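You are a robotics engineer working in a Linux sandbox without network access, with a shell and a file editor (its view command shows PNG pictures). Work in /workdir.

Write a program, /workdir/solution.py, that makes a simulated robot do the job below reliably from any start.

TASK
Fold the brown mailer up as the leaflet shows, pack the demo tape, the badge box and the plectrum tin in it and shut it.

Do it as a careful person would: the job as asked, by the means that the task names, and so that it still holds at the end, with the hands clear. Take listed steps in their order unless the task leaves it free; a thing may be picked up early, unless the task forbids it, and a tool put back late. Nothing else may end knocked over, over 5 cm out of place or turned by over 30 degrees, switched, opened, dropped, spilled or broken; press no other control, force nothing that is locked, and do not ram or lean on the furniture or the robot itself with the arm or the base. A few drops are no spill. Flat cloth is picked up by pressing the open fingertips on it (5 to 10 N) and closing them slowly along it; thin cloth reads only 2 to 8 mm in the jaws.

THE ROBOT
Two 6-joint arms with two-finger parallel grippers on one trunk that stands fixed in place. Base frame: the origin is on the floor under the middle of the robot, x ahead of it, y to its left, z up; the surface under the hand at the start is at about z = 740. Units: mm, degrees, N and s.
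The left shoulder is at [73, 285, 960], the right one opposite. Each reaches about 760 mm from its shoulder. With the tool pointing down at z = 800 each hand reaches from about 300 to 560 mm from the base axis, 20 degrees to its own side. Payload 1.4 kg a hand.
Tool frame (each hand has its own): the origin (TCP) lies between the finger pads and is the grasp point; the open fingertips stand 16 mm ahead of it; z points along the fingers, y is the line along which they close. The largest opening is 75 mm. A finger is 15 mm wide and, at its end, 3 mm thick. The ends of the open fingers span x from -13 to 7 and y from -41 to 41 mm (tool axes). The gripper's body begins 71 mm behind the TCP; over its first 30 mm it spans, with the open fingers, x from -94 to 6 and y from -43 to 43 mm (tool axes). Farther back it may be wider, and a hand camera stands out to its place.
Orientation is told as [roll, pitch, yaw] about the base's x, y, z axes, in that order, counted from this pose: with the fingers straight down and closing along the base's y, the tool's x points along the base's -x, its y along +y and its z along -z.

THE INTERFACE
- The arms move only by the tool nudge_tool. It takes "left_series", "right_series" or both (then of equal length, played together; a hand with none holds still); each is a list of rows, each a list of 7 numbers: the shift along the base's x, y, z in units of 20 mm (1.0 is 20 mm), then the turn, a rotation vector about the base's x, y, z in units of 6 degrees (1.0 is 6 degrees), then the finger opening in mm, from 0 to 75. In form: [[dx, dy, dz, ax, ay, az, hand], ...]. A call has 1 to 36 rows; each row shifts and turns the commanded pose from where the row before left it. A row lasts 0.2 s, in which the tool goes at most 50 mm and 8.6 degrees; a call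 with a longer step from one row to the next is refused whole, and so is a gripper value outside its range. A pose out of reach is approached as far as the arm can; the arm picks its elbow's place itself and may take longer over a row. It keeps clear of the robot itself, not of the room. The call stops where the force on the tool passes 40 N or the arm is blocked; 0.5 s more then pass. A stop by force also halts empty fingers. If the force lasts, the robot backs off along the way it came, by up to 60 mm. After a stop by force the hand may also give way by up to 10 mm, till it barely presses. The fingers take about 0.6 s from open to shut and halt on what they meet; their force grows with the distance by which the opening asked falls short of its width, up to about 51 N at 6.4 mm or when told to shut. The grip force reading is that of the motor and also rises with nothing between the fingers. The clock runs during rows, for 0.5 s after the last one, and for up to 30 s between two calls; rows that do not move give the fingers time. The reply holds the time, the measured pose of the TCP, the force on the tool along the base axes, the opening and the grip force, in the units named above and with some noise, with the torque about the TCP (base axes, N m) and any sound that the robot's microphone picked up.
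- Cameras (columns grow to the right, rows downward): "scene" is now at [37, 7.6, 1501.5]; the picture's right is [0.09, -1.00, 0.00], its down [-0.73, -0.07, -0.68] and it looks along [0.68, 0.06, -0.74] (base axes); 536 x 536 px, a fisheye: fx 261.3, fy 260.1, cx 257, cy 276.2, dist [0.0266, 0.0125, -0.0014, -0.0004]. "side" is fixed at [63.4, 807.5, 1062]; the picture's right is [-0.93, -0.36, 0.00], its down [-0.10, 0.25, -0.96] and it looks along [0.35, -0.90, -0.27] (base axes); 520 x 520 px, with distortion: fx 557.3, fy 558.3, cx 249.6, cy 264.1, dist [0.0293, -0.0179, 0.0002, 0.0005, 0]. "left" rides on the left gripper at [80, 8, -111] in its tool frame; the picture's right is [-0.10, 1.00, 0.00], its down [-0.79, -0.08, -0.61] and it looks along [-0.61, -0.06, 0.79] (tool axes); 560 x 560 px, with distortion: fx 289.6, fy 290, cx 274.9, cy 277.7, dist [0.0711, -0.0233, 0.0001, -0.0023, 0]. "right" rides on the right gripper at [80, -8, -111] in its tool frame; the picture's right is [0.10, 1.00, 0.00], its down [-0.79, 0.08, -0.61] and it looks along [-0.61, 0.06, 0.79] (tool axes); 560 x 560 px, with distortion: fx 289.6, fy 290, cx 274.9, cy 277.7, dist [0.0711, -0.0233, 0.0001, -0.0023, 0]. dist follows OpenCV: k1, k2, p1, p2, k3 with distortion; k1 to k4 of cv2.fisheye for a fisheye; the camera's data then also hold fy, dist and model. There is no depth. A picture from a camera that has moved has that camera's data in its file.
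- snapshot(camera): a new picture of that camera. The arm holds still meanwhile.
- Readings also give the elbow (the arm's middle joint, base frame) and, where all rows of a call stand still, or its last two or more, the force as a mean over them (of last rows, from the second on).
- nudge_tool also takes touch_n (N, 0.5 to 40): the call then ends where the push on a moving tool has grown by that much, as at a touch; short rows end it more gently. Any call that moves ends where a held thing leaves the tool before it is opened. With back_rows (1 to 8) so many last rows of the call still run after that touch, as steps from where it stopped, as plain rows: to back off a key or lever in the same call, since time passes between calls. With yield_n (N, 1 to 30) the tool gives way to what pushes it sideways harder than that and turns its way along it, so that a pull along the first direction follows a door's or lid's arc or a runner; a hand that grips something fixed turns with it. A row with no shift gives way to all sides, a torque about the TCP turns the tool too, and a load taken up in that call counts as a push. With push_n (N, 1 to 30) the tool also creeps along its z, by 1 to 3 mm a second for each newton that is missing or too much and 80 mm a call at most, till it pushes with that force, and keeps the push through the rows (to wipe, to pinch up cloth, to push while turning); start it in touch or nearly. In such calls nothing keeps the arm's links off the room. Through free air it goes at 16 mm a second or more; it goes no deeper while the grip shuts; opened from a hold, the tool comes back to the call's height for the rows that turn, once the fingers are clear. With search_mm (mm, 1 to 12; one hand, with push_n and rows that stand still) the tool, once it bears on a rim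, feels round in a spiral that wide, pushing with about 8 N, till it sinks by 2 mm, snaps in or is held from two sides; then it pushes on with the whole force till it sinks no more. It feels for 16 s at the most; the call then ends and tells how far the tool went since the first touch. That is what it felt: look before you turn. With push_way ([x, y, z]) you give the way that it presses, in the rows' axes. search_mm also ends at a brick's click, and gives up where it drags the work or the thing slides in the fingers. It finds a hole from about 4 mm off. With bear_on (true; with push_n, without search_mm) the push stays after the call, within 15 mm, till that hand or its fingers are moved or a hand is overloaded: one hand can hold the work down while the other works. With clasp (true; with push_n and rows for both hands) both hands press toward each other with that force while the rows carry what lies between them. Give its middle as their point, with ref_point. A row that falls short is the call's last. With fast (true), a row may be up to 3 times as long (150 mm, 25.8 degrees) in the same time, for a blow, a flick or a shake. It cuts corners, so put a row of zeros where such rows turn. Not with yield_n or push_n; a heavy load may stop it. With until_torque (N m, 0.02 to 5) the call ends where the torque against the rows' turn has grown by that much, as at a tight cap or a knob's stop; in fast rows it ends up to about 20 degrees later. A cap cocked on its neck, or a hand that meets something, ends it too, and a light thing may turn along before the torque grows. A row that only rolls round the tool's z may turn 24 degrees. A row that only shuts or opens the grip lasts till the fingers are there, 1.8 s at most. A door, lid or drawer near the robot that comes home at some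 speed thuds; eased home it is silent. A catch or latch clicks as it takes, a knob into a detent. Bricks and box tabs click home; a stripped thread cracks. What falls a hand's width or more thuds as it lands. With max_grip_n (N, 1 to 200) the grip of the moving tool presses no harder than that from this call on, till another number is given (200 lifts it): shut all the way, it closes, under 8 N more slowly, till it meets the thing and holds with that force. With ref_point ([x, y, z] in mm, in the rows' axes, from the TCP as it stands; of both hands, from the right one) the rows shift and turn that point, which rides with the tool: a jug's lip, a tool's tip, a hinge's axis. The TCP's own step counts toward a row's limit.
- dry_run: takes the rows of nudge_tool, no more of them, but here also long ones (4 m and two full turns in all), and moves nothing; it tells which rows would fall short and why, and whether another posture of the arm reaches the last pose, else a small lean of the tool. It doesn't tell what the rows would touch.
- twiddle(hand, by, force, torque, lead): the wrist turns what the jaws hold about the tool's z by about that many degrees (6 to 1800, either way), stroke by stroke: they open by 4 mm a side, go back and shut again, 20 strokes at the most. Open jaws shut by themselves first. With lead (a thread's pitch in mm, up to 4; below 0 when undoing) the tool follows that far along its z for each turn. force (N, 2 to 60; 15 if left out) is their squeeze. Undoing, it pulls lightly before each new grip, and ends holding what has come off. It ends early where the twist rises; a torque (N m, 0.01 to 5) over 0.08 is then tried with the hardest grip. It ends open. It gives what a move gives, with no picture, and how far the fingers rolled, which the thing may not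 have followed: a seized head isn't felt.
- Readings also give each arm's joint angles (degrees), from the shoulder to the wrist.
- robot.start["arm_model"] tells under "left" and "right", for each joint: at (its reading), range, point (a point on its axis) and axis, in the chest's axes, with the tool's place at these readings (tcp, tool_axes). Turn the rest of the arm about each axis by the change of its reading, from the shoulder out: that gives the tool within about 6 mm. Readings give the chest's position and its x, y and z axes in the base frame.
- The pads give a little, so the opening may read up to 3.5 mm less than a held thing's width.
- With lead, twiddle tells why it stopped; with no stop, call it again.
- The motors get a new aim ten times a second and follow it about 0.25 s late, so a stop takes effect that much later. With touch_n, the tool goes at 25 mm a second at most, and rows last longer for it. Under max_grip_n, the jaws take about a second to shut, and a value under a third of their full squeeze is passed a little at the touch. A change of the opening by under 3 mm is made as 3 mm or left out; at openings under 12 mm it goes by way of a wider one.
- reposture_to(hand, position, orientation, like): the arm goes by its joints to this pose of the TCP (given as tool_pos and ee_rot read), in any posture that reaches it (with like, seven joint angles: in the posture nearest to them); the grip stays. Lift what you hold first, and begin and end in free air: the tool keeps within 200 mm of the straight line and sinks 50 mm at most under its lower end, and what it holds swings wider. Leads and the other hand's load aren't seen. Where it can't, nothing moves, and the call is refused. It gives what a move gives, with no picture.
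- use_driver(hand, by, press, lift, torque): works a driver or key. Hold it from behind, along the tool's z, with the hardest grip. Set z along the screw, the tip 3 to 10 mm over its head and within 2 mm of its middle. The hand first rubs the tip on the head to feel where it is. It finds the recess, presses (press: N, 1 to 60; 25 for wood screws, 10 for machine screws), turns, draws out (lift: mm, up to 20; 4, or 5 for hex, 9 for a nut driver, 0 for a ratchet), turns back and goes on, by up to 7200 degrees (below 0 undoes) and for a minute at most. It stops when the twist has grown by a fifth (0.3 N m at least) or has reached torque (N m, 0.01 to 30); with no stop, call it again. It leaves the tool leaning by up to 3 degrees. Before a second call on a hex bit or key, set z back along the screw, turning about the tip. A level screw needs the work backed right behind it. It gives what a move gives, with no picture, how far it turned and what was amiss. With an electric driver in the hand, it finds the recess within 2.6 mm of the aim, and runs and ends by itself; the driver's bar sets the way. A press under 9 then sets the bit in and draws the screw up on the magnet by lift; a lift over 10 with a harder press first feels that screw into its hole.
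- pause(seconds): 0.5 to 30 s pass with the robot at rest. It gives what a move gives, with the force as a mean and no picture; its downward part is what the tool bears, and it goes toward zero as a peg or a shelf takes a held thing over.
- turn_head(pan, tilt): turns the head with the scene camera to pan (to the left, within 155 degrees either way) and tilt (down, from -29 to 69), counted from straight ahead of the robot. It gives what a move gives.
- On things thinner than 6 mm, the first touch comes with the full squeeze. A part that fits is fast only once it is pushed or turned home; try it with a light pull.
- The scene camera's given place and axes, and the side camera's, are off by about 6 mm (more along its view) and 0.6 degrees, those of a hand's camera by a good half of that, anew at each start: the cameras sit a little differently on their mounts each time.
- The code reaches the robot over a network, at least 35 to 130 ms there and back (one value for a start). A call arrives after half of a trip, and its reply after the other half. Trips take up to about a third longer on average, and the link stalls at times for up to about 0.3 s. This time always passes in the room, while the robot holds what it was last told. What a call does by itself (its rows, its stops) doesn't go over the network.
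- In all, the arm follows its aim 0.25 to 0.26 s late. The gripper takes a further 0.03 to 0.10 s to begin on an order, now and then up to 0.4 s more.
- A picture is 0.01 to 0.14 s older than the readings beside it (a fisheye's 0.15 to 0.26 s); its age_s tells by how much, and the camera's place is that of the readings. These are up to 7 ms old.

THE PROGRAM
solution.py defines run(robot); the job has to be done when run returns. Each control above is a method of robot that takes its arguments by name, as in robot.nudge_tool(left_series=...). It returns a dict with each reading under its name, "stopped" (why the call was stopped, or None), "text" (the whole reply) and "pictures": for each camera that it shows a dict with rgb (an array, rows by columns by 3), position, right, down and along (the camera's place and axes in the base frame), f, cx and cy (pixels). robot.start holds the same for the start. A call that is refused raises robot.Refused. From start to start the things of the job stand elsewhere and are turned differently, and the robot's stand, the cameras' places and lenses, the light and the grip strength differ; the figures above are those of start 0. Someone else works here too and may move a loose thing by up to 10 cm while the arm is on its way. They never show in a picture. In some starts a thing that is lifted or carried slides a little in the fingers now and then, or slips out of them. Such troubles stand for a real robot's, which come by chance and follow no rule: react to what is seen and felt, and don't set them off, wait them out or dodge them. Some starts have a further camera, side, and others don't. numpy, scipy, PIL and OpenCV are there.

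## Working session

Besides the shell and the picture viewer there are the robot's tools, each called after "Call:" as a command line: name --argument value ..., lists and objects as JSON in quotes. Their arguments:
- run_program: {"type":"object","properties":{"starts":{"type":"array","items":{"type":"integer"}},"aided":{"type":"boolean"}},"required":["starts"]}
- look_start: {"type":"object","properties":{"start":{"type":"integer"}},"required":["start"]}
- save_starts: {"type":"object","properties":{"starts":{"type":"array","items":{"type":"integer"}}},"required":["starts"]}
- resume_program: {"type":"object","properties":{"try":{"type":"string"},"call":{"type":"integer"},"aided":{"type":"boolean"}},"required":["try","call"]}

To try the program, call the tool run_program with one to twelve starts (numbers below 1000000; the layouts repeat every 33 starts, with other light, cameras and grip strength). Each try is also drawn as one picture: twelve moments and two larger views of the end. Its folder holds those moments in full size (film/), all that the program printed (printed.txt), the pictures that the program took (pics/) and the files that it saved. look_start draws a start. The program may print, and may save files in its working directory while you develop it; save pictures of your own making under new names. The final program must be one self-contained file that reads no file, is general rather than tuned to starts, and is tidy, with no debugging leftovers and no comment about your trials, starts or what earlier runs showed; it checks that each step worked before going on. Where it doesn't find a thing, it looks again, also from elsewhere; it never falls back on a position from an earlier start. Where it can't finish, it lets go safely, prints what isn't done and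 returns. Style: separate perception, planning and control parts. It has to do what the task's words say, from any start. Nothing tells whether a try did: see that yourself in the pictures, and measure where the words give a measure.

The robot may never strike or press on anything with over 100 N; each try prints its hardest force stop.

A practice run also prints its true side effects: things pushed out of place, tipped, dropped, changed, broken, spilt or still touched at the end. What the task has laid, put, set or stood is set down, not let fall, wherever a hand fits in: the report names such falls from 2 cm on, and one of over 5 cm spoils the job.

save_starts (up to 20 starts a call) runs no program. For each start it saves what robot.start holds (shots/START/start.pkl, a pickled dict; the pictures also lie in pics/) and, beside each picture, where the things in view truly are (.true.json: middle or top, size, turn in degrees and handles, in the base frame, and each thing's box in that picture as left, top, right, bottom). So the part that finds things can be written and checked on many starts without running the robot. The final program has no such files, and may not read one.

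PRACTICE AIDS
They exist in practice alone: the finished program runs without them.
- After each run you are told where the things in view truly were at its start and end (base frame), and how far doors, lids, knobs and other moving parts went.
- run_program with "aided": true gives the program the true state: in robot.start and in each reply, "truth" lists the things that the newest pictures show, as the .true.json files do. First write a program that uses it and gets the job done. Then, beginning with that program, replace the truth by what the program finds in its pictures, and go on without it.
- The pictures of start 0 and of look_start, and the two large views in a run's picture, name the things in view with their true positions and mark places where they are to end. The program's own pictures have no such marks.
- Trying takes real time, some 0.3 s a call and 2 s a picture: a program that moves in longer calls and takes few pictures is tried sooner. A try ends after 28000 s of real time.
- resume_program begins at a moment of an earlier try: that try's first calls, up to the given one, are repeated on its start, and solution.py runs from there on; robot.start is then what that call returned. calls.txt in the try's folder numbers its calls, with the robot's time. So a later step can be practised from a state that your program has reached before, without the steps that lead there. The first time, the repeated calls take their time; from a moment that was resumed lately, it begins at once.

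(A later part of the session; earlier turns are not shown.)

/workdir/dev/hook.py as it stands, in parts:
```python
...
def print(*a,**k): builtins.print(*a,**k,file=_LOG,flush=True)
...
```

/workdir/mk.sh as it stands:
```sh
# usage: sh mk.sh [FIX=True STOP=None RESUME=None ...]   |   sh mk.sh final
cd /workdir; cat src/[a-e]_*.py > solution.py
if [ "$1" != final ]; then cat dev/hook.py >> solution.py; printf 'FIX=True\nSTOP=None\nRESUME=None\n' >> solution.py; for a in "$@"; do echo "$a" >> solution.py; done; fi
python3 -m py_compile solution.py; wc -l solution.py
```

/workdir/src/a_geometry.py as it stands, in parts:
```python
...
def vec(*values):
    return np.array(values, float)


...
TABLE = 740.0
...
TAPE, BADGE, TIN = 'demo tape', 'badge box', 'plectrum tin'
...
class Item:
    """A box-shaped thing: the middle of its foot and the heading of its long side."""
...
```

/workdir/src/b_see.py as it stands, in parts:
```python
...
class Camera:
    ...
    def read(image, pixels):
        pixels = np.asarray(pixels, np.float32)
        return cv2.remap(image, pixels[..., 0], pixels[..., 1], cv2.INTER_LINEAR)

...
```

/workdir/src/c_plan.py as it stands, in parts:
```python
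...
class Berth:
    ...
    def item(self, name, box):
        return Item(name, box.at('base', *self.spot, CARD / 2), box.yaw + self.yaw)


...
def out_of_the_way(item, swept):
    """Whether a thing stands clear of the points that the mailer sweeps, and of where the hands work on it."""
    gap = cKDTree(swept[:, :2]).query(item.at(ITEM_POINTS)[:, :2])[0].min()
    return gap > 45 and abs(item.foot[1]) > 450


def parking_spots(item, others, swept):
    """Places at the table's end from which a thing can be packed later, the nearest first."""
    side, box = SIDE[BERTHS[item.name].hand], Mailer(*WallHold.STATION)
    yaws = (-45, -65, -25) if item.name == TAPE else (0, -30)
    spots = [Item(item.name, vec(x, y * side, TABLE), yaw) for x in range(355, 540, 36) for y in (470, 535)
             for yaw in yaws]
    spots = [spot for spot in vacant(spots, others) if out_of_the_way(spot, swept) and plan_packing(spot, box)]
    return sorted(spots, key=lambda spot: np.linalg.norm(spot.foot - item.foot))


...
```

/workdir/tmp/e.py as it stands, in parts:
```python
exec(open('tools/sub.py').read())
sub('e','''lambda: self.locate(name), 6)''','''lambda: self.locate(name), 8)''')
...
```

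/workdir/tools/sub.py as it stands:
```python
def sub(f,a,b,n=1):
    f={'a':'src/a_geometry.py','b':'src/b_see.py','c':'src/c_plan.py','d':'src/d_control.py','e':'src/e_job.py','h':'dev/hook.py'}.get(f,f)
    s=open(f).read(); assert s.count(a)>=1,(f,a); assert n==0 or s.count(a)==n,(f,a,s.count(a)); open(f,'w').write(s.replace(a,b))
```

View /workdir/tmp/m.png

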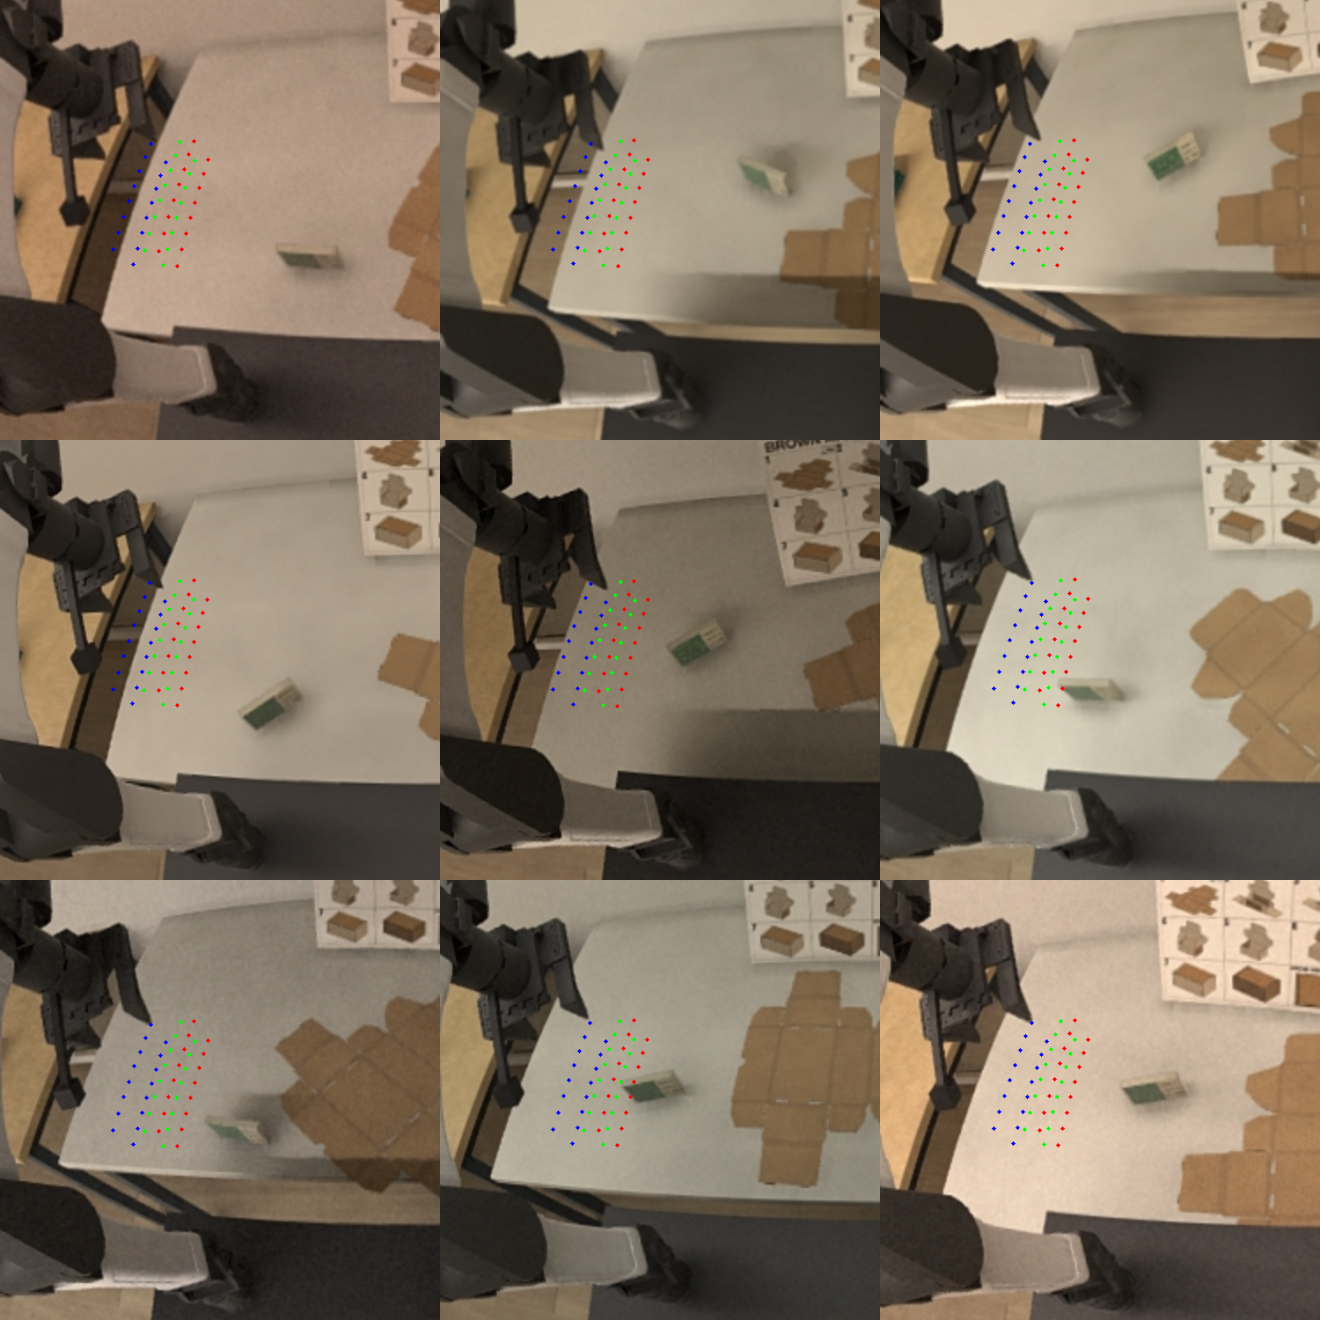

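```bash
cd /workdir; python3 - <<'E'
exec(open('tools/sub.py').read())
sub('c',"""    return gap > 45 and abs(item.foot[1]) > 450
""","""    return gap > 45 and abs(item.foot[1]) > (525 if item.name == TAPE else 450)
""")
sub('c',"""    yaws = (-45, -65, -25) if item.name == TAPE else (0, -30)
    spots = [Item(item.name, vec(x, y * side, TABLE), yaw) for x in range(355, 540, 36) for y in (470, 535)
             for yaw in yaws]
""","""    rows, yaws = ((550,), (-45, -65, -25)) if item.name == TAPE else ((470, 535), (0, -30))
    spots = [Item(item.name, vec(x, y * side, TABLE), yaw) for x in range(355, 540, 36) for y in rows for yaw in yaws]
""")
E
nproc; (time python3 - <<'E'
import subprocess
ps=[subprocess.Popen(['python3','tools/fake.py','2',*map(str,range(k,33,4))],stdout=subprocess.PIPE,text=True) for k in range(4)]
for p in ps: print(p.communicate()[0])
E
) 2>&1 | tail -90
```

```text
2
start 0 58
start 4 84
start 8 82
start 12 83
start 16 60
start 20 78
start 24 83
start 28 83
start 32 83 
   ('leeway right', 'pose_both', 'pose_both:49') 2

start 1 78
start 5 79
start 9 83
start 13 81
start 17 84
start 21 80
start 25 80
start 29 82

start 2 36
start 6 78
start 10 84
start 14 82
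start 18 81
start 22 80
start 26 81
start 30 78

start 3 80
start 7 83
start 11 59
start 15 81
start 19 82
start 23 82
start 27 60
start 31 83


real	1m24.304s
user	2m38.105s
sys	0m0.658s
```

```bash
cd /workdir; (time python3 tmp/t11.py 132) 2>&1 | tail -40
```

```text
Counter({'ok': 392, 'NONE': 3, 'stop': 1})
NONE badge box 4 [174.0, -431.0] 150
NONE badge box 8 [177.0, -260.0] 64
NONE plectrum tin 10 [173.0, -316.0] 81
stop badge box 32 [195.0, -541.0] 166

real	4m6.346s
user	7m53.423s
sys	0m0.136s
```

```bash
cd /workdir; cat src/a_geometry.py
```

```text
"""Fold the brown mailer, pack the demo tape, the badge box and the plectrum tin in it, and shut it.

The file has five parts: geometry, perception, planning, control and the job itself.
Lengths are in mm, angles in degrees, forces in N and torques in N m, all in the base frame
unless a name says otherwise.
"""
import copy
import itertools
import math
import re
from contextlib import contextmanager, suppress
from dataclasses import dataclass, field, replace
from functools import partial

import cv2
import numpy as np
from scipy.spatial import cKDTree
from scipy.spatial.distance import cdist
from scipy.spatial.transform import Rotation

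# ======================================================================================
# Geometry: rotations, the arms, the mailer and the things to pack
# ======================================================================================


def vec(*values):
    return np.array(values, float)


def unit(v):
    return np.asarray(v, float) / np.linalg.norm(v)


def cos_sin(angle):
    return math.cos(math.radians(angle)), math.sin(math.radians(angle))


def wrap(angle, period=360):
    return (angle + period / 2) % period - period / 2


def heading(v):
    return math.degrees(math.atan2(v[1], v[0]))


def rotation(rotvec):
    """Matrix of a rotation vector given in degrees."""
    return cv2.Rodrigues(np.radians(np.asarray(rotvec, float)))[0]


def rotvec_of(R):
    return np.degrees(Rotation.from_matrix(R).as_rotvec())


def rot_x(angle):
    return rotation((angle, 0, 0))


def rot_y(angle):
    return rotation((0, angle, 0))


def rot_z(angle):
    return rotation((0, 0, angle))


ZERO = vec(0, 0, 0)
UP = vec(0, 0, 1)
TABLE = 740.0
STAND_FRONT, STAND_TOP = 152, 839
DECK_FRONT, DECK_END, DECK_LEVELS = 169, 435, vec(795, 860)

SIDE = {'left': 1, 'right': -1}
OTHER = {'left': 'right', 'right': 'left'}
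TOOL_DOWN = np.diag([-1.0, 1.0, -1.0])
TIP = vec(0, 0, 16)
EYE, GAZE = vec(80, 0, -111) - TIP, unit((-0.61, 0, 0.79))
WRIST_TO_TCP = vec(44, 0, 166.3)
JOINT_RANGE = np.array([[-148, 173], [-88, 118], [14, 175], [-88, 88], [2, 178], [-118, 118]], float)


def shoulder(hand):
    return vec(60, 300 * SIDE[hand], 960)


def arm_chain(hand, q):
    """Pose of the TCP at joint angles q, with a point on each joint's axis and that axis."""
    s = SIDE[hand]
    R = rot_z(-s * q[0])
    points, axes = [shoulder(hand)], [-s * UP]
    for link, angle in zip(((20, 0, 0), (0, 0, 264), (-60, 0, 245)), q[1:4]):
        points.append(points[-1] + R @ link)
        axes.append(R[:, 1])
        R = R @ rot_y(angle)
    wrist = points[-1] + 74 * R[:, 2]
    axes.append(-s * R[:, 0])
    R = R @ rot_x(-s * q[4])
    axes.append(R[:, 1])
    R = R @ rot_y(q[5]) @ rot_x(90 * s)
    return wrist + R @ WRIST_TO_TCP, R, np.array(points + [wrist, wrist]), np.array(axes)


def forward(hand, q):
    return arm_chain(hand, q)[:2]


def inverse(hand, p, R):
    """Joint angles that put the TCP at a pose; out of reach, those of the straight arm."""
    s = SIDE[hand]
    wrist = p - R @ WRIST_TO_TCP - shoulder(hand)
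    swing = heading(wrist)
    local = rot_z(-swing) @ R
    z = local[:, 2]
    pitch = math.degrees(math.atan2(z[0], z[2])) % 360
    side_tilt = math.degrees(math.atan2(math.hypot(z[0], z[2]), -s * z[1]))
    rest = (rot_y(pitch) @ rot_x(-s * side_tilt)).T @ local @ rot_x(-90 * s)
    c, n = cos_sin(pitch)
    out, up = math.hypot(wrist[0], wrist[1]) - 20 - 74 * n, wrist[2] - 74 * c
    upper, fore = 264, math.hypot(60, 245)
    bend = (out ** 2 + up ** 2 - upper ** 2 - fore ** 2) / (2 * upper * fore)
    bend = math.acos(max(-1, min(bend, 1)))
    lift = math.degrees(math.atan2(out, up) - math.atan2(fore * math.sin(bend), upper + fore * math.cos(bend)))
    elbow = math.degrees(bend + math.atan2(60, 245))
    return vec(-s * swing, lift, elbow, pitch - lift - elbow, side_tilt, heading((rest[0, 0], rest[0, 2])))


def joint_torques(hand, q, force, torque=ZERO, point=ZERO):
    """Joint torques with which a point of the tool exerts a force and a torque."""
    p, R, points, axes = arm_chain(hand, q)
    return np.cross(axes, p + R @ point - points) @ force / 1000 + axes @ torque


def weight_torques(hand, q):
    """Torques that the arm's own weight puts on its joints."""
    _, R, points, axes = arm_chain(hand, q)
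    centres = np.vstack([(points[1:4] + points[2:5]) / 2, points[4] + 70 * R[:, 2]])
    carried = np.array([[1, 1, 1, 1], [1, 1, 1, 1], [0, 1, 1, 1], [0, 0, 1, 1], [0, 0, 0, 1], [0, 0, 0, 1]])
    weights = carried * vec(1.4, 1.0, 0.5, 1.0) * 9.81
    levers = np.cross(centres[None] - points[:, None], -UP) / 1000
    return np.einsum('jk,jkc,jc->j', weights, levers, axes)


FINGER_BALLS = np.array([[0, 2, 10, 7], [-8, 4, -6, 13], [-18, 7, -26, 21], [-12, 10, -48, 20], [-50, 7, -48, 20],
                         [-80, 5, -56, 14]], float)
HAND_BALLS = np.array([[-15, 25, -72, 24], [-15, -25, -72, 24], [-72, 25, -72, 24], [-72, -25, -72, 24],
                       [-44, 0, -110, 36], [-44, 0, -150, 36], [-44, 0, -180, 38], [20, 0, -124, 10],
                       [50, 0, -124, 10], [88, 0, -122, 24]], float)


def hand_balls(p, R, opening):
    """Balls (x, y, z, radius) that fill a hand with its TCP at this pose."""
    finger = FINGER_BALLS + (0, opening / 2, 0, 0)
    balls = np.vstack([finger, finger * (1, -1, 1, 1), HAND_BALLS])
    balls[:, :3] = p + balls[:, :3] @ R.T
    return balls


def arm_balls(hand, q, opening):
    """Balls that fill an arm, from the fingertips to the shoulder."""
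    p, R, points, axes = arm_chain(hand, q)
    motor = points[4] + np.outer((45, 85), SIDE[hand] * axes[4])
    links = np.vstack([np.linspace(points[3], points[2], 6), np.linspace(points[2], points[1], 6)])
    return np.vstack([hand_balls(p, R, opening), np.c_[motor, np.full(2, 38)], np.c_[links, np.full(12, 48)]])


def tool_axes(back, camera):
    """Tool orientation with the wrist toward `back` from the fingertips and the camera toward `camera`."""
    z = -unit(back)
    x = unit(camera - z * (camera @ z))
    return np.column_stack([x, np.cross(z, x), z])


CARD = 2.7
BOX_SIDES = (1, -1)
HAND_AT = {1: 'right', -1: 'left'}


def mailer_panels():
    """The flat blank: panel -> (parent, way from the base to its crease, distance of the crease, outline).

    The origin is the middle of the base, y points from the front wall to the lid, and the panels that
    come in pairs are keyed (name, side) with the side the sign of their x. The base hinges on the table at its
    back edge: a negative angle there means that the weight of the open lid has tipped the mailer back.
    """
    def mirrored(half):
        return half + [(-x, y) for x, y in half[::-1]]

    panels = {
        'base': (None, (0, 1), 56.5, mirrored([(90.5, -56.5), (90.5, 56.5)])),
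        'front': ('base', (0, -1), 56.5,
                  mirrored([(3.6, -120.7), (6.7, -122.8), (9.5, -129.5), (86.3, -129.5), (86.3, -56.5)])),
        'back': ('base', (0, 1), 56.5, mirrored([(86.3, 56.5), (86.3, 129.5)])),
        'lid': ('back', (0, 1), 129.5, mirrored([(80, 129.5), (80, 239)])),
        'flap': ('lid', (0, 1), 239, mirrored([(75, 239), (75, 282.5), (70, 297), (60, 303), (52, 304.2)])),
    }
    ear = [(87.5, 128), (114.3, 125.8), (139.5, 112), (139.5, 64.3), (135.8, 60.3), (87.5, 60.3)]
    inner = [(170.5, 54), (242.5, 51), (242.5, 41), (244.5, 38.5), (244.5, 21), (242.5, 19)]
    wing = [(80, 133.8), (90, 135.5), (100, 139), (111, 146), (122.5, 155.8), (133.8, 168.8), (142.6, 180.5),
            (142.6, 212), (80, 232.5)]
    for s in BOX_SIDES:
        for name, parent, crease, outline in (
                ('front ear', 'front', 87.5, [(x, -y) for x, y in ear]),
                ('back ear', 'back', 87.5, ear),
                ('outer', 'base', 90.5, [(90.5, -58), (164, -58), (164, 58), (90.5, 58)]),
                ('top', ('outer', s), 164, [(164, -55), (170.5, -55), (170.5, 55), (164, 55)]),
                ('inner', ('top', s), 170.5, inner + [(x, -y) for x, y in inner[::-1]]),
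                ('wing', 'lid', 80, wing)):
            panels[name, s] = (parent, (s, 0), crease, [(s * x, y) for x, y in outline])
    return panels


PANELS = mailer_panels()


class Mailer:
    """Where the mailer lies and how far each crease is folded (0 flat, 90 as in the shut box)."""

    def __init__(self, x, y, yaw, angles=None):
        self.pos, self.yaw, self.R = vec(x, y, TABLE + CARD / 2), yaw, rot_z(yaw)
        self.angles = {**dict.fromkeys(PANELS, 0.0), **(angles or {})}
        self._frames = {}

    def _changed(self, **fields):
        other = copy.copy(self)
        other.__dict__.update(fields, _frames={})
        return other

    def bent(self, angles):
        return self._changed(angles={**self.angles, **angles})

    def placed(self, x, y, yaw):
        return Mailer(x, y, yaw, self.angles)

    def toward(self, place, share):
        """The mailer a share of the way to the place (x, y, yaw)."""
        x, y = self.pos[:2] + share * (vec(*place[:2]) - self.pos[:2])
        return self.placed(x, y, self.yaw + share * wrap(place[2] - self.yaw))

    def tipped(self, panel, angle):
        """The mailer tipped up about the crease of a panel of the base."""
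        _, way, crease, _ = PANELS[panel]
        pivot = self.at('base', *(crease * vec(*way)))
        T = rotation(angle * np.cross(UP, self.way('base', *way)))
        return self._changed(R=T @ self.R, pos=pivot + T @ (self.pos - pivot))

    def fallen_back(self):
        """The mailer tipped back till its open lid lies on the table."""
        for angle in range(-10, -70, -3):
            fallen = self.bent({'base': angle})
            if fallen.corners('flap')[:, 2].min() < TABLE + 6:
                break
        return fallen

    def frame(self, panel):
        """Rotation and offset that take a panel from the flat blank to where it is."""
        parent, way, crease, _ = PANELS[panel]
        if panel not in self._frames:
            R, p = self.frame(parent) if parent else (self.R, self.pos)
            T = rotation(self.angles[panel] * vec(way[1], -way[0], 0))
            hinge = crease * vec(*way, 0)
            self._frames[panel] = R @ T, p + R @ (hinge - T @ hinge)
        return self._frames[panel]

    def at(self, panel, x, y, z=0.0):
        R, p = self.frame(panel)
        return p + R @ (x, y, z)

    def way(self, panel, x, y, z=0.0):
        return self.frame(panel)[0] @ (x, y, z)

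    def corners(self, panel):
        R, p = self.frame(panel)
        return p + np.array(PANELS[panel][3]) @ R[:, :2].T

    def local(self, point):
        return (point - self.pos) @ self.R

    def pinch(self, panel, point, back, camera):
        """Fingertip pose that holds a panel by its faces; back and camera are ways in that panel."""
        return self.at(panel, *point), tool_axes(self.way(panel, *back), self.way(panel, *camera))


TAPE, BADGE, TIN = 'demo tape', 'badge box', 'plectrum tin'
SIZES = {TAPE: vec(110, 17, 70), BADGE: vec(58, 50, 18), TIN: vec(62, 42, 17)}


@dataclass
class Item:
    """A box-shaped thing: the middle of its foot and the heading of its long side."""
    name: str
    foot: np.ndarray
    yaw: float

    @property
    def size(self):
        return SIZES[self.name]

    def at(self, shares):
        """Points given as shares of its size: x and y from -0.5 to 0.5, z from 0 to 1."""
        return self.foot + (np.asarray(shares) * self.size) @ rot_z(self.yaw).T
```

```bash
cd /workdir; sed -n 75,535p src/b_see.py
```

```text
    def hide(self, balls):
        """Mark the parts of the picture that these balls cover."""
        for *centre, radius in balls:
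            sight = centre - self.pos
            distance = np.linalg.norm(sight)
            if distance > radius + 25 and sight @ self.R[:, 2] > 0.55 * distance:
                side = unit(np.cross(sight, (0.3, 0.5, 0.8)))
                angles = np.linspace(0, 2 * np.pi, 12)
                ring = np.outer(np.cos(angles), side) + np.outer(np.sin(angles), np.cross(side, sight / distance))
                cv2.fillConvexPoly(self.clear, self.project(centre + 1.15 * radius * ring).astype(np.int32), 0)

    def hide_floor(self, edge):
        """Mark the parts of the picture that look past the table's near edge, which lies at this x."""
        square = 50 * np.array([(0, 0, 0), (-1, 0, 0), (-1, 1, 0), (0, 1, 0)])
        for x, y in itertools.product(range(0, 300, 50), range(-700, 700, 50)):
            corners = square + (edge - x, y, TABLE)
            if ((corners - self.pos) @ self.R[:, 2] > 0).all():
                cv2.fillConvexPoly(self.clear, np.round(self.project(corners)).astype(np.int32), 0)

    @staticmethod
    def read(image, pixels):
        pixels = np.asarray(pixels, np.float32)
        return cv2.remap(image, pixels[..., 0], pixels[..., 1], cv2.INTER_LINEAR)

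    def card_evidence(self):
        """Per pixel: 1 where it has the colour of card, -1 where it is pale, 0 where it is dark or gaudy."""
        evidence = np.clip((self.warmth - 0.1) / 0.04, -1, 1)
        evidence[(evidence < 0) & ~self.lit] = 0
        evidence[(abs(self.greenness) > 0.06) | (self.warmth < -0.15)] = 0
        return evidence * self.clear


def near_edge(camera):
    """The x from which on the pale table is seen. Nearer than that there is the floor or the robot's stand."""
    x, y = np.meshgrid(np.arange(STAND_FRONT, 380, 3), np.arange(-450, 450, 10), indexing='ij')
    pale = camera.read(camera.card_evidence(), camera.project(np.stack([x, y, np.full(x.shape, TABLE)], -1))) < -0.5
    return x[pale.mean(1) < 0.2].max(initial=STAND_FRONT) + 3


def least_squares(residuals, start, spread, scale, rounds=3):
    """Robust Gauss-Newton fit, drawn to zero with the given spread. Returns the fit and its information."""
    x = np.array(start, float)
    for _ in range(rounds):
        r = residuals(x)
        J = np.column_stack([(residuals(x + step) - r) / 0.01 for step in 0.01 * np.eye(len(x))])
        weights = 1 / (1 + (r / scale) ** 2)
        information = J.T @ (J * weights[:, None])
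        x -= np.linalg.solve(information + np.diag(spread ** -2.0), J.T @ (weights * r) + x / spread ** 2)
    return x, information


class Rim:
    """Points along the edges of all panels, and a raster of each panel, in the blank's own frame."""
    SPACING, RASTER = 5.0, 320

    def __init__(self):
        points, tangents, owners, self.rasters = [], [], [], {}
        for index, (name, panel) in enumerate(PANELS.items()):
            outline = np.array(panel[3], float)
            if cv2.contourArea(outline.astype(np.float32), True) < 0:
                outline = outline[::-1]
            for a, b in zip(outline, np.roll(outline, -1, 0)):
                length = np.linalg.norm(b - a)
                for along in np.arange(4, length - 3, self.SPACING):
                    points.append((*(a + (b - a) * along / length), 0))
                    tangents.append((*(b - a) / length, 0))
                    owners.append(index)
            raster = np.zeros((2 * self.RASTER, 2 * self.RASTER), np.uint8)
            cv2.fillPoly(raster, [np.round(outline + self.RASTER).astype(np.int32)], 1)
            self.rasters[name] = cv2.dilate(raster, np.ones((3, 3), np.uint8)) > 0
        self.points, self.tangents, self.owners = map(np.array, (points, tangents, owners))

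    @staticmethod
    def carried(mailer, owners, local, shifted=True):
        R, p = map(np.array, zip(*(mailer.frame(name) for name in PANELS)))
        return np.einsum('nij,nj->ni', R[owners], local) + shifted * p[owners]

    def covers(self, mailer, eye, points):
        """Whether the line of sight through each point meets the mailer anywhere."""
        hit = np.zeros(len(points), bool)
        for name, raster in self.rasters.items():
            R, p = mailer.frame(name)
            origin, rays = (eye - p) @ R, (points - eye) @ R
            for face in (-CARD / 2, CARD / 2):
                reach = (face - origin[2]) / (rays[:, 2] + 1e-9)
                cells = np.clip(origin[:2] + rays[:, :2] * reach[:, None] + self.RASTER + 0.5, 0, 2 * self.RASTER - 1)
                hit |= raster[cells[:, 1].astype(int), cells[:, 0].astype(int)] & (reach > 0)
        return hit

    def outline(self, mailer, camera):
        """The rim points on the mailer's silhouette: their panels, places in them and outward ways in the picture."""
        points = self.carried(mailer, self.owners, self.points)
        tangents = self.carried(mailer, self.owners, self.tangents, False)
        outward = self.carried(mailer, self.owners, np.cross(self.tangents, UP), False)
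        normals = self.carried(mailer, self.owners, np.tile(UP, (len(points), 1)), False)
        sight = points - camera.pos
        across = np.cross(tangents, sight / np.linalg.norm(sight, axis=1, keepdims=True))
        width = np.linalg.norm(across, axis=1, keepdims=True)
        across *= np.sign((across * outward).sum(1, keepdims=True)) / (width + 1e-9)
        face = np.sign((across * normals).sum(1, keepdims=True)) * CARD / 2
        points = points + face * normals
        pixels = camera.project(points)
        keep = (width[:, 0] > 0.35) & camera.shows(pixels, 4) & (camera.read(camera.clear, pixels[None])[0] > 0.5)
        for gap in (2.5, 7):
            keep[keep] = ~self.covers(mailer, camera.pos, (points + gap * across)[keep])
        ways = (camera.project(points + tangents) - pixels)[:, ::-1] * (1, -1)
        ways *= np.sign((ways * (camera.project(points + across) - pixels)).sum(1, keepdims=True))
        ways /= np.linalg.norm(ways, axis=1, keepdims=True) + 1e-9
        return self.owners[keep], (self.points + face * UP)[keep], ways[keep]


RIM = Rim()
GOOD_FIT, FAIR_FIT = 0.62, 0.4


def strongest_step(steps, pixels, ways, offsets):
    """Where each row of step strengths peaks, as pixels, with the peak's height. Near peaks are favoured."""
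    rows = np.arange(len(steps))
    best = np.clip((steps * (1 - 0.4 * (offsets / offsets[-1]) ** 2)).argmax(1), 1, len(offsets) - 2)
    before, peak, after = steps[rows, best - 1], steps[rows, best], steps[rows, best + 1]
    fine = np.clip((before - after) / (2 * (before - 2 * peak + after) - 1e-9), -1, 1)
    return pixels + ways * (offsets[best] + fine * (offsets[1] - offsets[0]))[:, None], peak


def card_edges(camera, pixels, ways, reach):
    """Search outward through each pixel for the step from card to a pale ground."""
    offsets = np.arange(-reach, reach + 0.1, 0.5)
    line = pixels[:, None] + ways[:, None] * offsets[:, None]
    inside, outside = line - 1.2 * ways[:, None], line + 1.2 * ways[:, None]
    steps = camera.read(camera.warmth, inside) - camera.read(camera.warmth, outside)
    beyond = line + 3.5 * ways[:, None]
    pale = camera.read(camera.bright, beyond) > 0.8 * camera.read(camera.bright, line - 3.5 * ways[:, None])
    found, strength = strongest_step(steps * pale * camera.shows(beyond), pixels, ways, offsets)
    return found, strength > 0.06


@dataclass
class Fit:
    """Result of fitting the mailer's outline to pictures."""
    mailer: Mailer
    cameras: list
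    information: np.ndarray
    matched: int
    expected: int

    @property
    def share(self):
        return self.matched / max(self.expected, 1)


def fit_outline(mailer, cameras, camera_spreads, place_spread=(0, 0), angle_spreads=None, reaches=(16, 9, 5, 3, 2)):
    """Adjust the mailer's place, some of its creases and the cameras' poses till its outline fits the pictures.

    Each spread tells how far the given value may be off: (mm, degrees) for a pose, degrees for a crease.
    The reaches are the search ranges of the rounds, in pixels.
    """
    creases = angle_spreads or {}
    spread = np.concatenate([np.repeat(s, 3) for s in camera_spreads]
                            + [np.repeat(place_spread, (2, 1)), list(creases.values())]) + 1e-4
    count = 6 * len(cameras)

    def model(x):
        moved = mailer.placed(*(mailer.pos[:2] + x[count:count + 2]), mailer.yaw + x[count + 2])
        moved = moved.bent({name: mailer.angles[name] + change for name, change in zip(creases, x[count + 3:])})
        return moved, [camera.nudged(x[6 * k:6 * k + 6]) for k, camera in enumerate(cameras)]

    def residuals(x):
        moved, eyes = model(x)
        return np.concatenate([((eye.project(RIM.carried(moved, owners, local)) - found) * ways).sum(1)
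                               for eye, (owners, local, ways, found) in zip(eyes, matches)])

    x = np.zeros(len(spread))
    for reach in reaches:
        moved, eyes = model(x)
        matches, expected = [], 0
        for eye in eyes:
            owners, local, ways = RIM.outline(moved, eye)
            found, good = np.zeros((0, 2)), np.zeros(0, bool)
            if len(owners):
                found, good = card_edges(eye, eye.project(RIM.carried(moved, owners, local)), ways, reach)
            matches.append((owners[good], local[good], ways[good], found[good]))
            expected += len(good)
        x, information = least_squares(residuals, x, spread, max(reach / 5, 0.5), 2)
    return Fit(*model(x), information, int((abs(residuals(x)) < 1.2).sum()), expected)


def find_mailer(camera, mailer, turns, within):
    """Search the table for the mailer as it is folded: turned by one of the turns and within so many mm.

    Returns it with the share of it that was seen as card.
    """
    step, half = 5, 90
    x, y = np.meshgrid(np.arange(40, 860, step), np.arange(-720, 720, step), indexing='ij')
    grid = np.stack([x, y, np.full(x.shape, TABLE)], -1)
    pixels = camera.project(grid)
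    evidence = np.pad(camera.read(camera.card_evidence(), pixels) * camera.shows(pixels), half)
    allowed = (np.linalg.norm(grid - mailer.pos, axis=-1) < within) & (x > 160) & (x < 660)
    best = (-np.inf,)
    for turn in turns:
        turned = mailer.placed(*mailer.pos[:2], mailer.yaw + turn)
        shape = np.zeros((2 * half + 1, 2 * half + 1), np.float32)
        for name in PANELS:
            sight = turned.corners(name) - camera.pos
            shadow = camera.pos + sight * (TABLE - camera.pos[2]) / sight[:, 2:] - mailer.pos
            cv2.fillPoly(shape, [np.round((shadow[:, 1::-1] / step + half) * 16).astype(np.int32)], 1, shift=4)
        scores = np.where(allowed, cv2.matchTemplate(evidence, shape, cv2.TM_CCORR) / shape.sum(), -1)
        cell = np.unravel_index(scores.argmax(), scores.shape)
        best = max(best, (scores[cell], *grid[cell][:2], wrap(turned.yaw)))
    return mailer.placed(*best[1:]), best[0]


def locate_camera(camera, blank):
    """Fit of a camera's true pose to the flat blank, whose place is known."""
    seen, _ = find_mailer(camera, blank, range(-12, 13, 3), 130)
    T = rot_z(blank.yaw - seen.yaw)
    start = camera.posed(blank.pos + T @ (camera.pos - seen.pos), T @ camera.R)
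    return fit_outline(blank, [start], [(15, 3)], reaches=(24, 16, 9, 5, 3, 2))


class Silhouettes:
    """Rates guesses of the mailer by how much card, and how little else, they cover in some pictures."""

    def __init__(self, cameras, centre):
        self.cameras = cameras
        self.evidence = []
        for camera in cameras:
            evidence = camera.card_evidence()[::2, ::2]
            pixel_area = (2 * np.linalg.norm(camera.pos - centre) / camera.focal[0]) ** 2
            self.evidence.append(np.where(evidence > 0, evidence, 2 * evidence) * pixel_area)

    def score(self, mailer):
        """The area in square mm."""
        corners = [mailer.corners(name) for name in PANELS]
        cuts = np.cumsum([len(c) for c in corners])[:-1]
        total = 0.0
        for camera, evidence in zip(self.cameras, self.evidence):
            mask = np.zeros(evidence.shape, np.uint8)
            for outline in np.split(np.round(camera.project(np.vstack(corners)) * 8).astype(np.int32), cuts):
                cv2.fillPoly(mask, [outline], 1, shift=4)
            total += evidence[mask > 0].sum()
        return total

    def best_angles(self, mailer, ranges):
        """Search each crease through its range. Where the pictures can't tell, the angle stays."""
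        for crease, (low, high) in [*ranges.items()] * min(len(ranges), 2):
            now = mailer.angles[crease]
            best = max([now, *np.arange(low, high + 1, 6)],
                       key=lambda angle: self.score(mailer.bent({crease: angle})) - 6 * abs(angle - now))
            mailer = mailer.bent({crease: best})
        return mailer


def read_mailer(guesses, cameras, ranges, slack=(12, 4)):
    """The mailer as the pictures show it. The first camera is the head's.

    The creases named in ranges are searched; where no guess fits, the table around it is searched too.
    """
    silhouettes = Silhouettes(cameras, guesses[0].pos)
    spreads = [(1.0, 0.12)] * len(cameras)

    def refined(guess):
        loose = {**{crease: 2 for crease in ('front', 'back', 'lid')}, **dict.fromkeys(('base', *ranges), 8)}
        loose = {crease: spread for crease, spread in loose.items() if crease in ranges or guess.angles[crease]}
        fit = fit_outline(guess, cameras, spreads, slack, loose)
        searched = silhouettes.best_angles(fit.mailer, ranges)
        if any(abs(searched.angles[crease] - fit.mailer.angles[crease]) > 5 for crease in ranges):
            fit = fit_outline(searched, cameras, spreads, slack, loose)
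        return fit

    fits = []
    for guess in guesses:
        fits.append(refined(guess))
        if fits[-1].share < GOOD_FIT:
            fits.append(refined(find_mailer(cameras[0], guess, range(-28, 29, 4), 140)[0]))
        if fits[-1].share >= GOOD_FIT:
            break
    return max(fits, key=lambda fit: silhouettes.score(fit.mailer))


def coloured_part(name, pixel):
    """Corners, as shares of a thing's size, of the part of it that its colour gives away.

    The corners are blunted as pixels of that many mm blur them.
    """
    low, high, blunt = {TAPE: ((-0.455, -0.38, 0.07), (0.125, -0.38, 0.97), 2.6 * pixel * vec(1, 0, 1)),
                        BADGE: ((-0.49, -0.49, 0.1), (0.49, 0.49, 0.97), 0.8 * pixel * vec(1, 1, 0)),
                        TIN: ((-0.49, -0.49, 0.15), (0.49, 0.49, 0.92), (4 + 0.5 * pixel) * vec(1, 1, 0))}[name]
    signs = np.array([(x, y, z) for x in (1, -1) for y in (1, -1) for z in (1, -1)])
    corners = np.where(signs > 0, high, low)
    return np.vstack([corners - signs * cut for cut in np.diag(blunt / SIZES[name]) if cut.any()])


def blobs(strength):
    """Convex outlines of the patches where the strength passes 1, each drawn at half of its contrast."""
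    mask = cv2.morphologyEx((strength > 1).astype(np.uint8), cv2.MORPH_OPEN, np.ones((3, 3), np.uint8))
    count, labels, boxes, _ = cv2.connectedComponentsWithStats(cv2.dilate(mask, np.ones((5, 5), np.uint8)))
    for index in range(1, count):
        left, top, width, height, area = boxes[index]
        if area > 90:
            window = np.s_[top:top + height, left:left + width]
            patch = strength[window] * (labels[window] == index)
            fine = cv2.resize(patch.astype(np.float32), None, fx=3, fy=3, interpolation=cv2.INTER_LINEAR)
            inside = (fine > np.median(patch[patch > 1]) / 2).astype(np.uint8)
            points = cv2.findNonZero(cv2.morphologyEx(inside, cv2.MORPH_OPEN, np.ones((7, 7), np.uint8)))
            if points is not None:
                yield (cv2.convexHull(points)[:, 0] - 1) / 3 + (left, top)


def colour_blobs(camera, name):
    """Outlines of the patches that have a thing's colour. The tape's green label may be faint behind its case."""
    if name != TAPE:
        return blobs({BADGE: camera.warmth / -0.16, TIN: camera.greenness / -0.07}[name] * (camera.bright > 12))
    label = cv2.GaussianBlur(camera.greenness, (0, 0), 0.9) * (camera.bright > 12)
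    dim = camera.bright < 0.8 * np.percentile(camera.bright, 80)
    return itertools.chain(blobs(label / 0.028), blobs(label * dim / 0.014))


def past_deck(eye, points):
    """By how many mm the lines of sight to these points miss the deck of the robot's stand."""
    shares = np.clip((DECK_LEVELS[:, None] - points[:, 2]) / (eye[2] - points[:, 2]), 0, 1)
    crossings = points + shares[..., None] * (eye - points)
    return np.maximum(crossings[..., 0] - DECK_FRONT, abs(crossings[..., 1]) - DECK_END).min(0)


def unhidden(eye, corners):
    """Corners of what the deck leaves to be seen of a convex body."""
    past = past_deck(eye, corners)
    seen, hidden = past > 0, past <= 0
    shares = past[seen, None] / (past[seen, None] - past[hidden])
    cuts = corners[seen, None] + shares[..., None] * (corners[hidden] - corners[seen, None])
    return np.vstack([corners[seen], cuts.reshape(-1, 3)]) if seen.any() else corners


def find_item(camera, name, near=None):
    """A thing as it stands in a picture, or None. With near, only within 150 mm of that place."""
    angles = np.linspace(0, 2 * np.pi, 36, endpoint=False)
    ways = np.array([np.cos(angles), np.sin(angles)])
    best, least = None, 0.7
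    for blob in colour_blobs(camera, name):
        middle = camera.on_level(blob.mean(0), TABLE + SIZES[name][2] / 2)
        ahead = (middle - camera.pos) @ camera.R[:, 2] > 0
        if not (ahead and camera.shows(blob).all() and 100 < middle[0] < 760 and abs(middle[1]) < 680):
            continue
        if near is not None and np.linalg.norm((middle - near)[:2]) > 150:
            continue
        extent = (blob @ ways).max(0)
        scale = np.linalg.norm(middle - camera.pos) / camera.focal[0]
        part = coloured_part(name, scale)
        for yaw in range(0, 360 if name == TAPE else 180, 30):
            def guess(x):
                return Item(name, vec(middle[0] + x[0], middle[1] + x[1], TABLE), yaw + x[2])

            def misfit(x):
                outline = camera.project(unhidden(camera.pos, guess(x).at(part)))
                return ((outline @ ways).max(0) - extent) * scale + x[3]

            x = np.zeros(4)
            for robustness in (8, 1.5):
                x, _ = least_squares(misfit, x, vec(60, 60, 40, 0.3), robustness)
            item, error = guess(x), (abs(misfit(x)).mean() + abs(x[3]) / 3) / (2 + scale)
            facing = name != TAPE or (camera.pos - item.foot) @ rot_z(item.yaw)[:, 1] < 0
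            if error < least and facing and past_deck(camera.pos, item.at(part)).mean() > -5:
                best, least = item, error
    return best


def seen_in_box(camera, name, box):
    """Whether a picture from above the box shows a good patch of a thing's colour inside it."""
    for blob in colour_blobs(camera, name):
        middle = camera.on_level(blob.mean(0), TABLE + 0.7 * SIZES[name][2])
        pixel = np.linalg.norm(middle - camera.pos) / camera.focal[0]
        area = cv2.contourArea(blob.astype(np.float32)) * pixel ** 2
        if area > 250 and (abs(box.local(middle)[:2]) < (84, 60)).all():
            return True
    return False


class ArmErrors:
    """How an arm and its camera truly stand, given its readings.

    Each term has a typical value and a spread: the joints' zeros, their sag per N m, the play of their gears,
    the shift and the tilt of the arm's foot, and the shift and the turn of the camera on its mount.
    """
    TERMS = {'zero': (np.zeros(6), vec(0.4, 0.6, 0.5, 2.0, 1.5, 2.2)),
             'sag': (vec(0, 0.05, 0.07, 0.47, 0.42, 0), vec(0.001, 0.02, 0.04, 0.15, 0.17, 0.001)),
             'play': (vec(0.15, 0.05, 0.02, 0.04, 0.05, 0.04), np.full(6, 0.015)),
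             'shift': (vec(6, -1, -3), vec(7, 3, 3.5)),
             'tilt': (vec(0, -0.95, 0), vec(0.25, 0.3, 0.001)),
             'camera shift': (ZERO, np.full(3, 2.7)),
             'camera turn': (ZERO, np.full(3, 0.2))}
    TYPICAL, SPREAD = (np.concatenate(column) for column in zip(*TERMS.values()))

    def __init__(self, hand, change=0.0):
        self.hand = hand
        cuts = np.cumsum([len(typical) for typical, _ in self.TERMS.values()])[:-1]
        self.terms = dict(zip(self.TERMS, np.split(self.TYPICAL + change, cuts)))
        self.tilt = rotation(self.terms['tilt'])

    def _offsets(self, q, flanks):
        return self.terms['zero'] + self.terms['sag'] * weight_torques(self.hand, q) - self.terms['play'] * flanks

    def true_pose(self, q, flanks):
        """Pose of the TCP at these readings; flanks tells which way each joint last moved."""
        p, R = forward(self.hand, q + self._offsets(q, flanks))
        foot = shoulder(self.hand)
        return foot + self.terms['shift'] + self.tilt @ (p - foot), self.tilt @ R

    def readings_for(self, p, R, flanks):
        """Joint readings at which the TCP truly has this pose."""
        foot = shoulder(self.hand)
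        q = inverse(self.hand, foot + (p - foot - self.terms['shift']) @ self.tilt, self.tilt.T @ R)
        return q - self._offsets(q - self.terms['zero'], flanks)

    def camera_pose(self, shot):
        p, R = self.true_pose(shot.q, shot.flanks)
        return p + R @ (shot.mount + self.terms['camera shift']), R @ rotation(self.terms['camera turn']) @ shot.axes


ARM_ERRORS = {hand: ArmErrors(hand) for hand in SIDE}


@dataclass
class Shot:
    """A hand camera's picture with the arm's readings and the camera's given place on the tool."""
    hand: str
    camera: Camera
    q: np.ndarray
    flanks: np.ndarray
    mount: np.ndarray
    axes: np.ndarray


def calibrate(blank, shots):
    """Both arms' errors and the blank's exact place, from pictures of the flat blank.

    Also returns how many pictures of the poorer hand agree with the result.
    """
    sightings = []
    for shot in shots:
        fit = locate_camera(shot.camera, blank)
        if fit.matched > 50 and fit.share > 0.6:
            doubt = 9 * np.linalg.inv(fit.information[:6, :6] + 1e-6 * np.eye(6)) + np.diag([0.09] * 3 + [0.0025] * 3)
            sightings.append((shot, fit.cameras[0], np.linalg.cholesky(np.linalg.inv(doubt)).T))

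    def unpack(x):
        return {hand: ArmErrors(hand, change) for hand, change in zip(SIDE, np.split(x[3:], 2))}

    def residuals(x):
        errors, T, rows = unpack(x), rot_z(x[2]), [np.zeros(0)]
        for shot, seen, weight in sightings:
            p, R = errors[shot.hand].camera_pose(shot)
            seen_at = blank.pos + (*x[:2], 0) + T @ (seen.pos - blank.pos)
            rows.append(weight @ np.r_[p - seen_at, rotvec_of(R @ (T @ seen.R).T)])
        return np.concatenate(rows)

    spread = np.r_[12, 12, 1.5, ArmErrors.SPREAD, ArmErrors.SPREAD]
    x, _ = least_squares(residuals, np.zeros(len(spread)), spread, 60, 2)
    x, _ = least_squares(residuals, x, spread, 2, 3)
    agree = abs(residuals(x)).reshape(-1, 6).max(1) < 3.5
    count = min(sum(good and shot.hand == hand for good, (shot, _, _) in zip(agree, sightings)) for hand in SIDE)
    return unpack(x), blank.placed(*(blank.pos[:2] + x[:2]), blank.yaw + x[2]), count
```

```bash
cd /workdir; sh mk.sh FIX=False; cat sm.sh; python3 -c "import ast;ast.parse(open('solution.py').read())"
```

```text
2481 solution.py
# usage: sh sm.sh run
for d in /workdir/runs/$1_start*; do echo "--- ${d##*/}"; awk '/^==/{s=$2" "$3" "$4" "$5" "$6} /Starting|GIVING|CRASH|FIX|BAD|ALL DONE/{print "["s"]",substr($0,1,120)} /^END/{print}' $d/log.txt | sed -E 's/ (fear|bear|outer)[+-]=90//g; s/; the comm.*//' | cut -c1-230; done
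```

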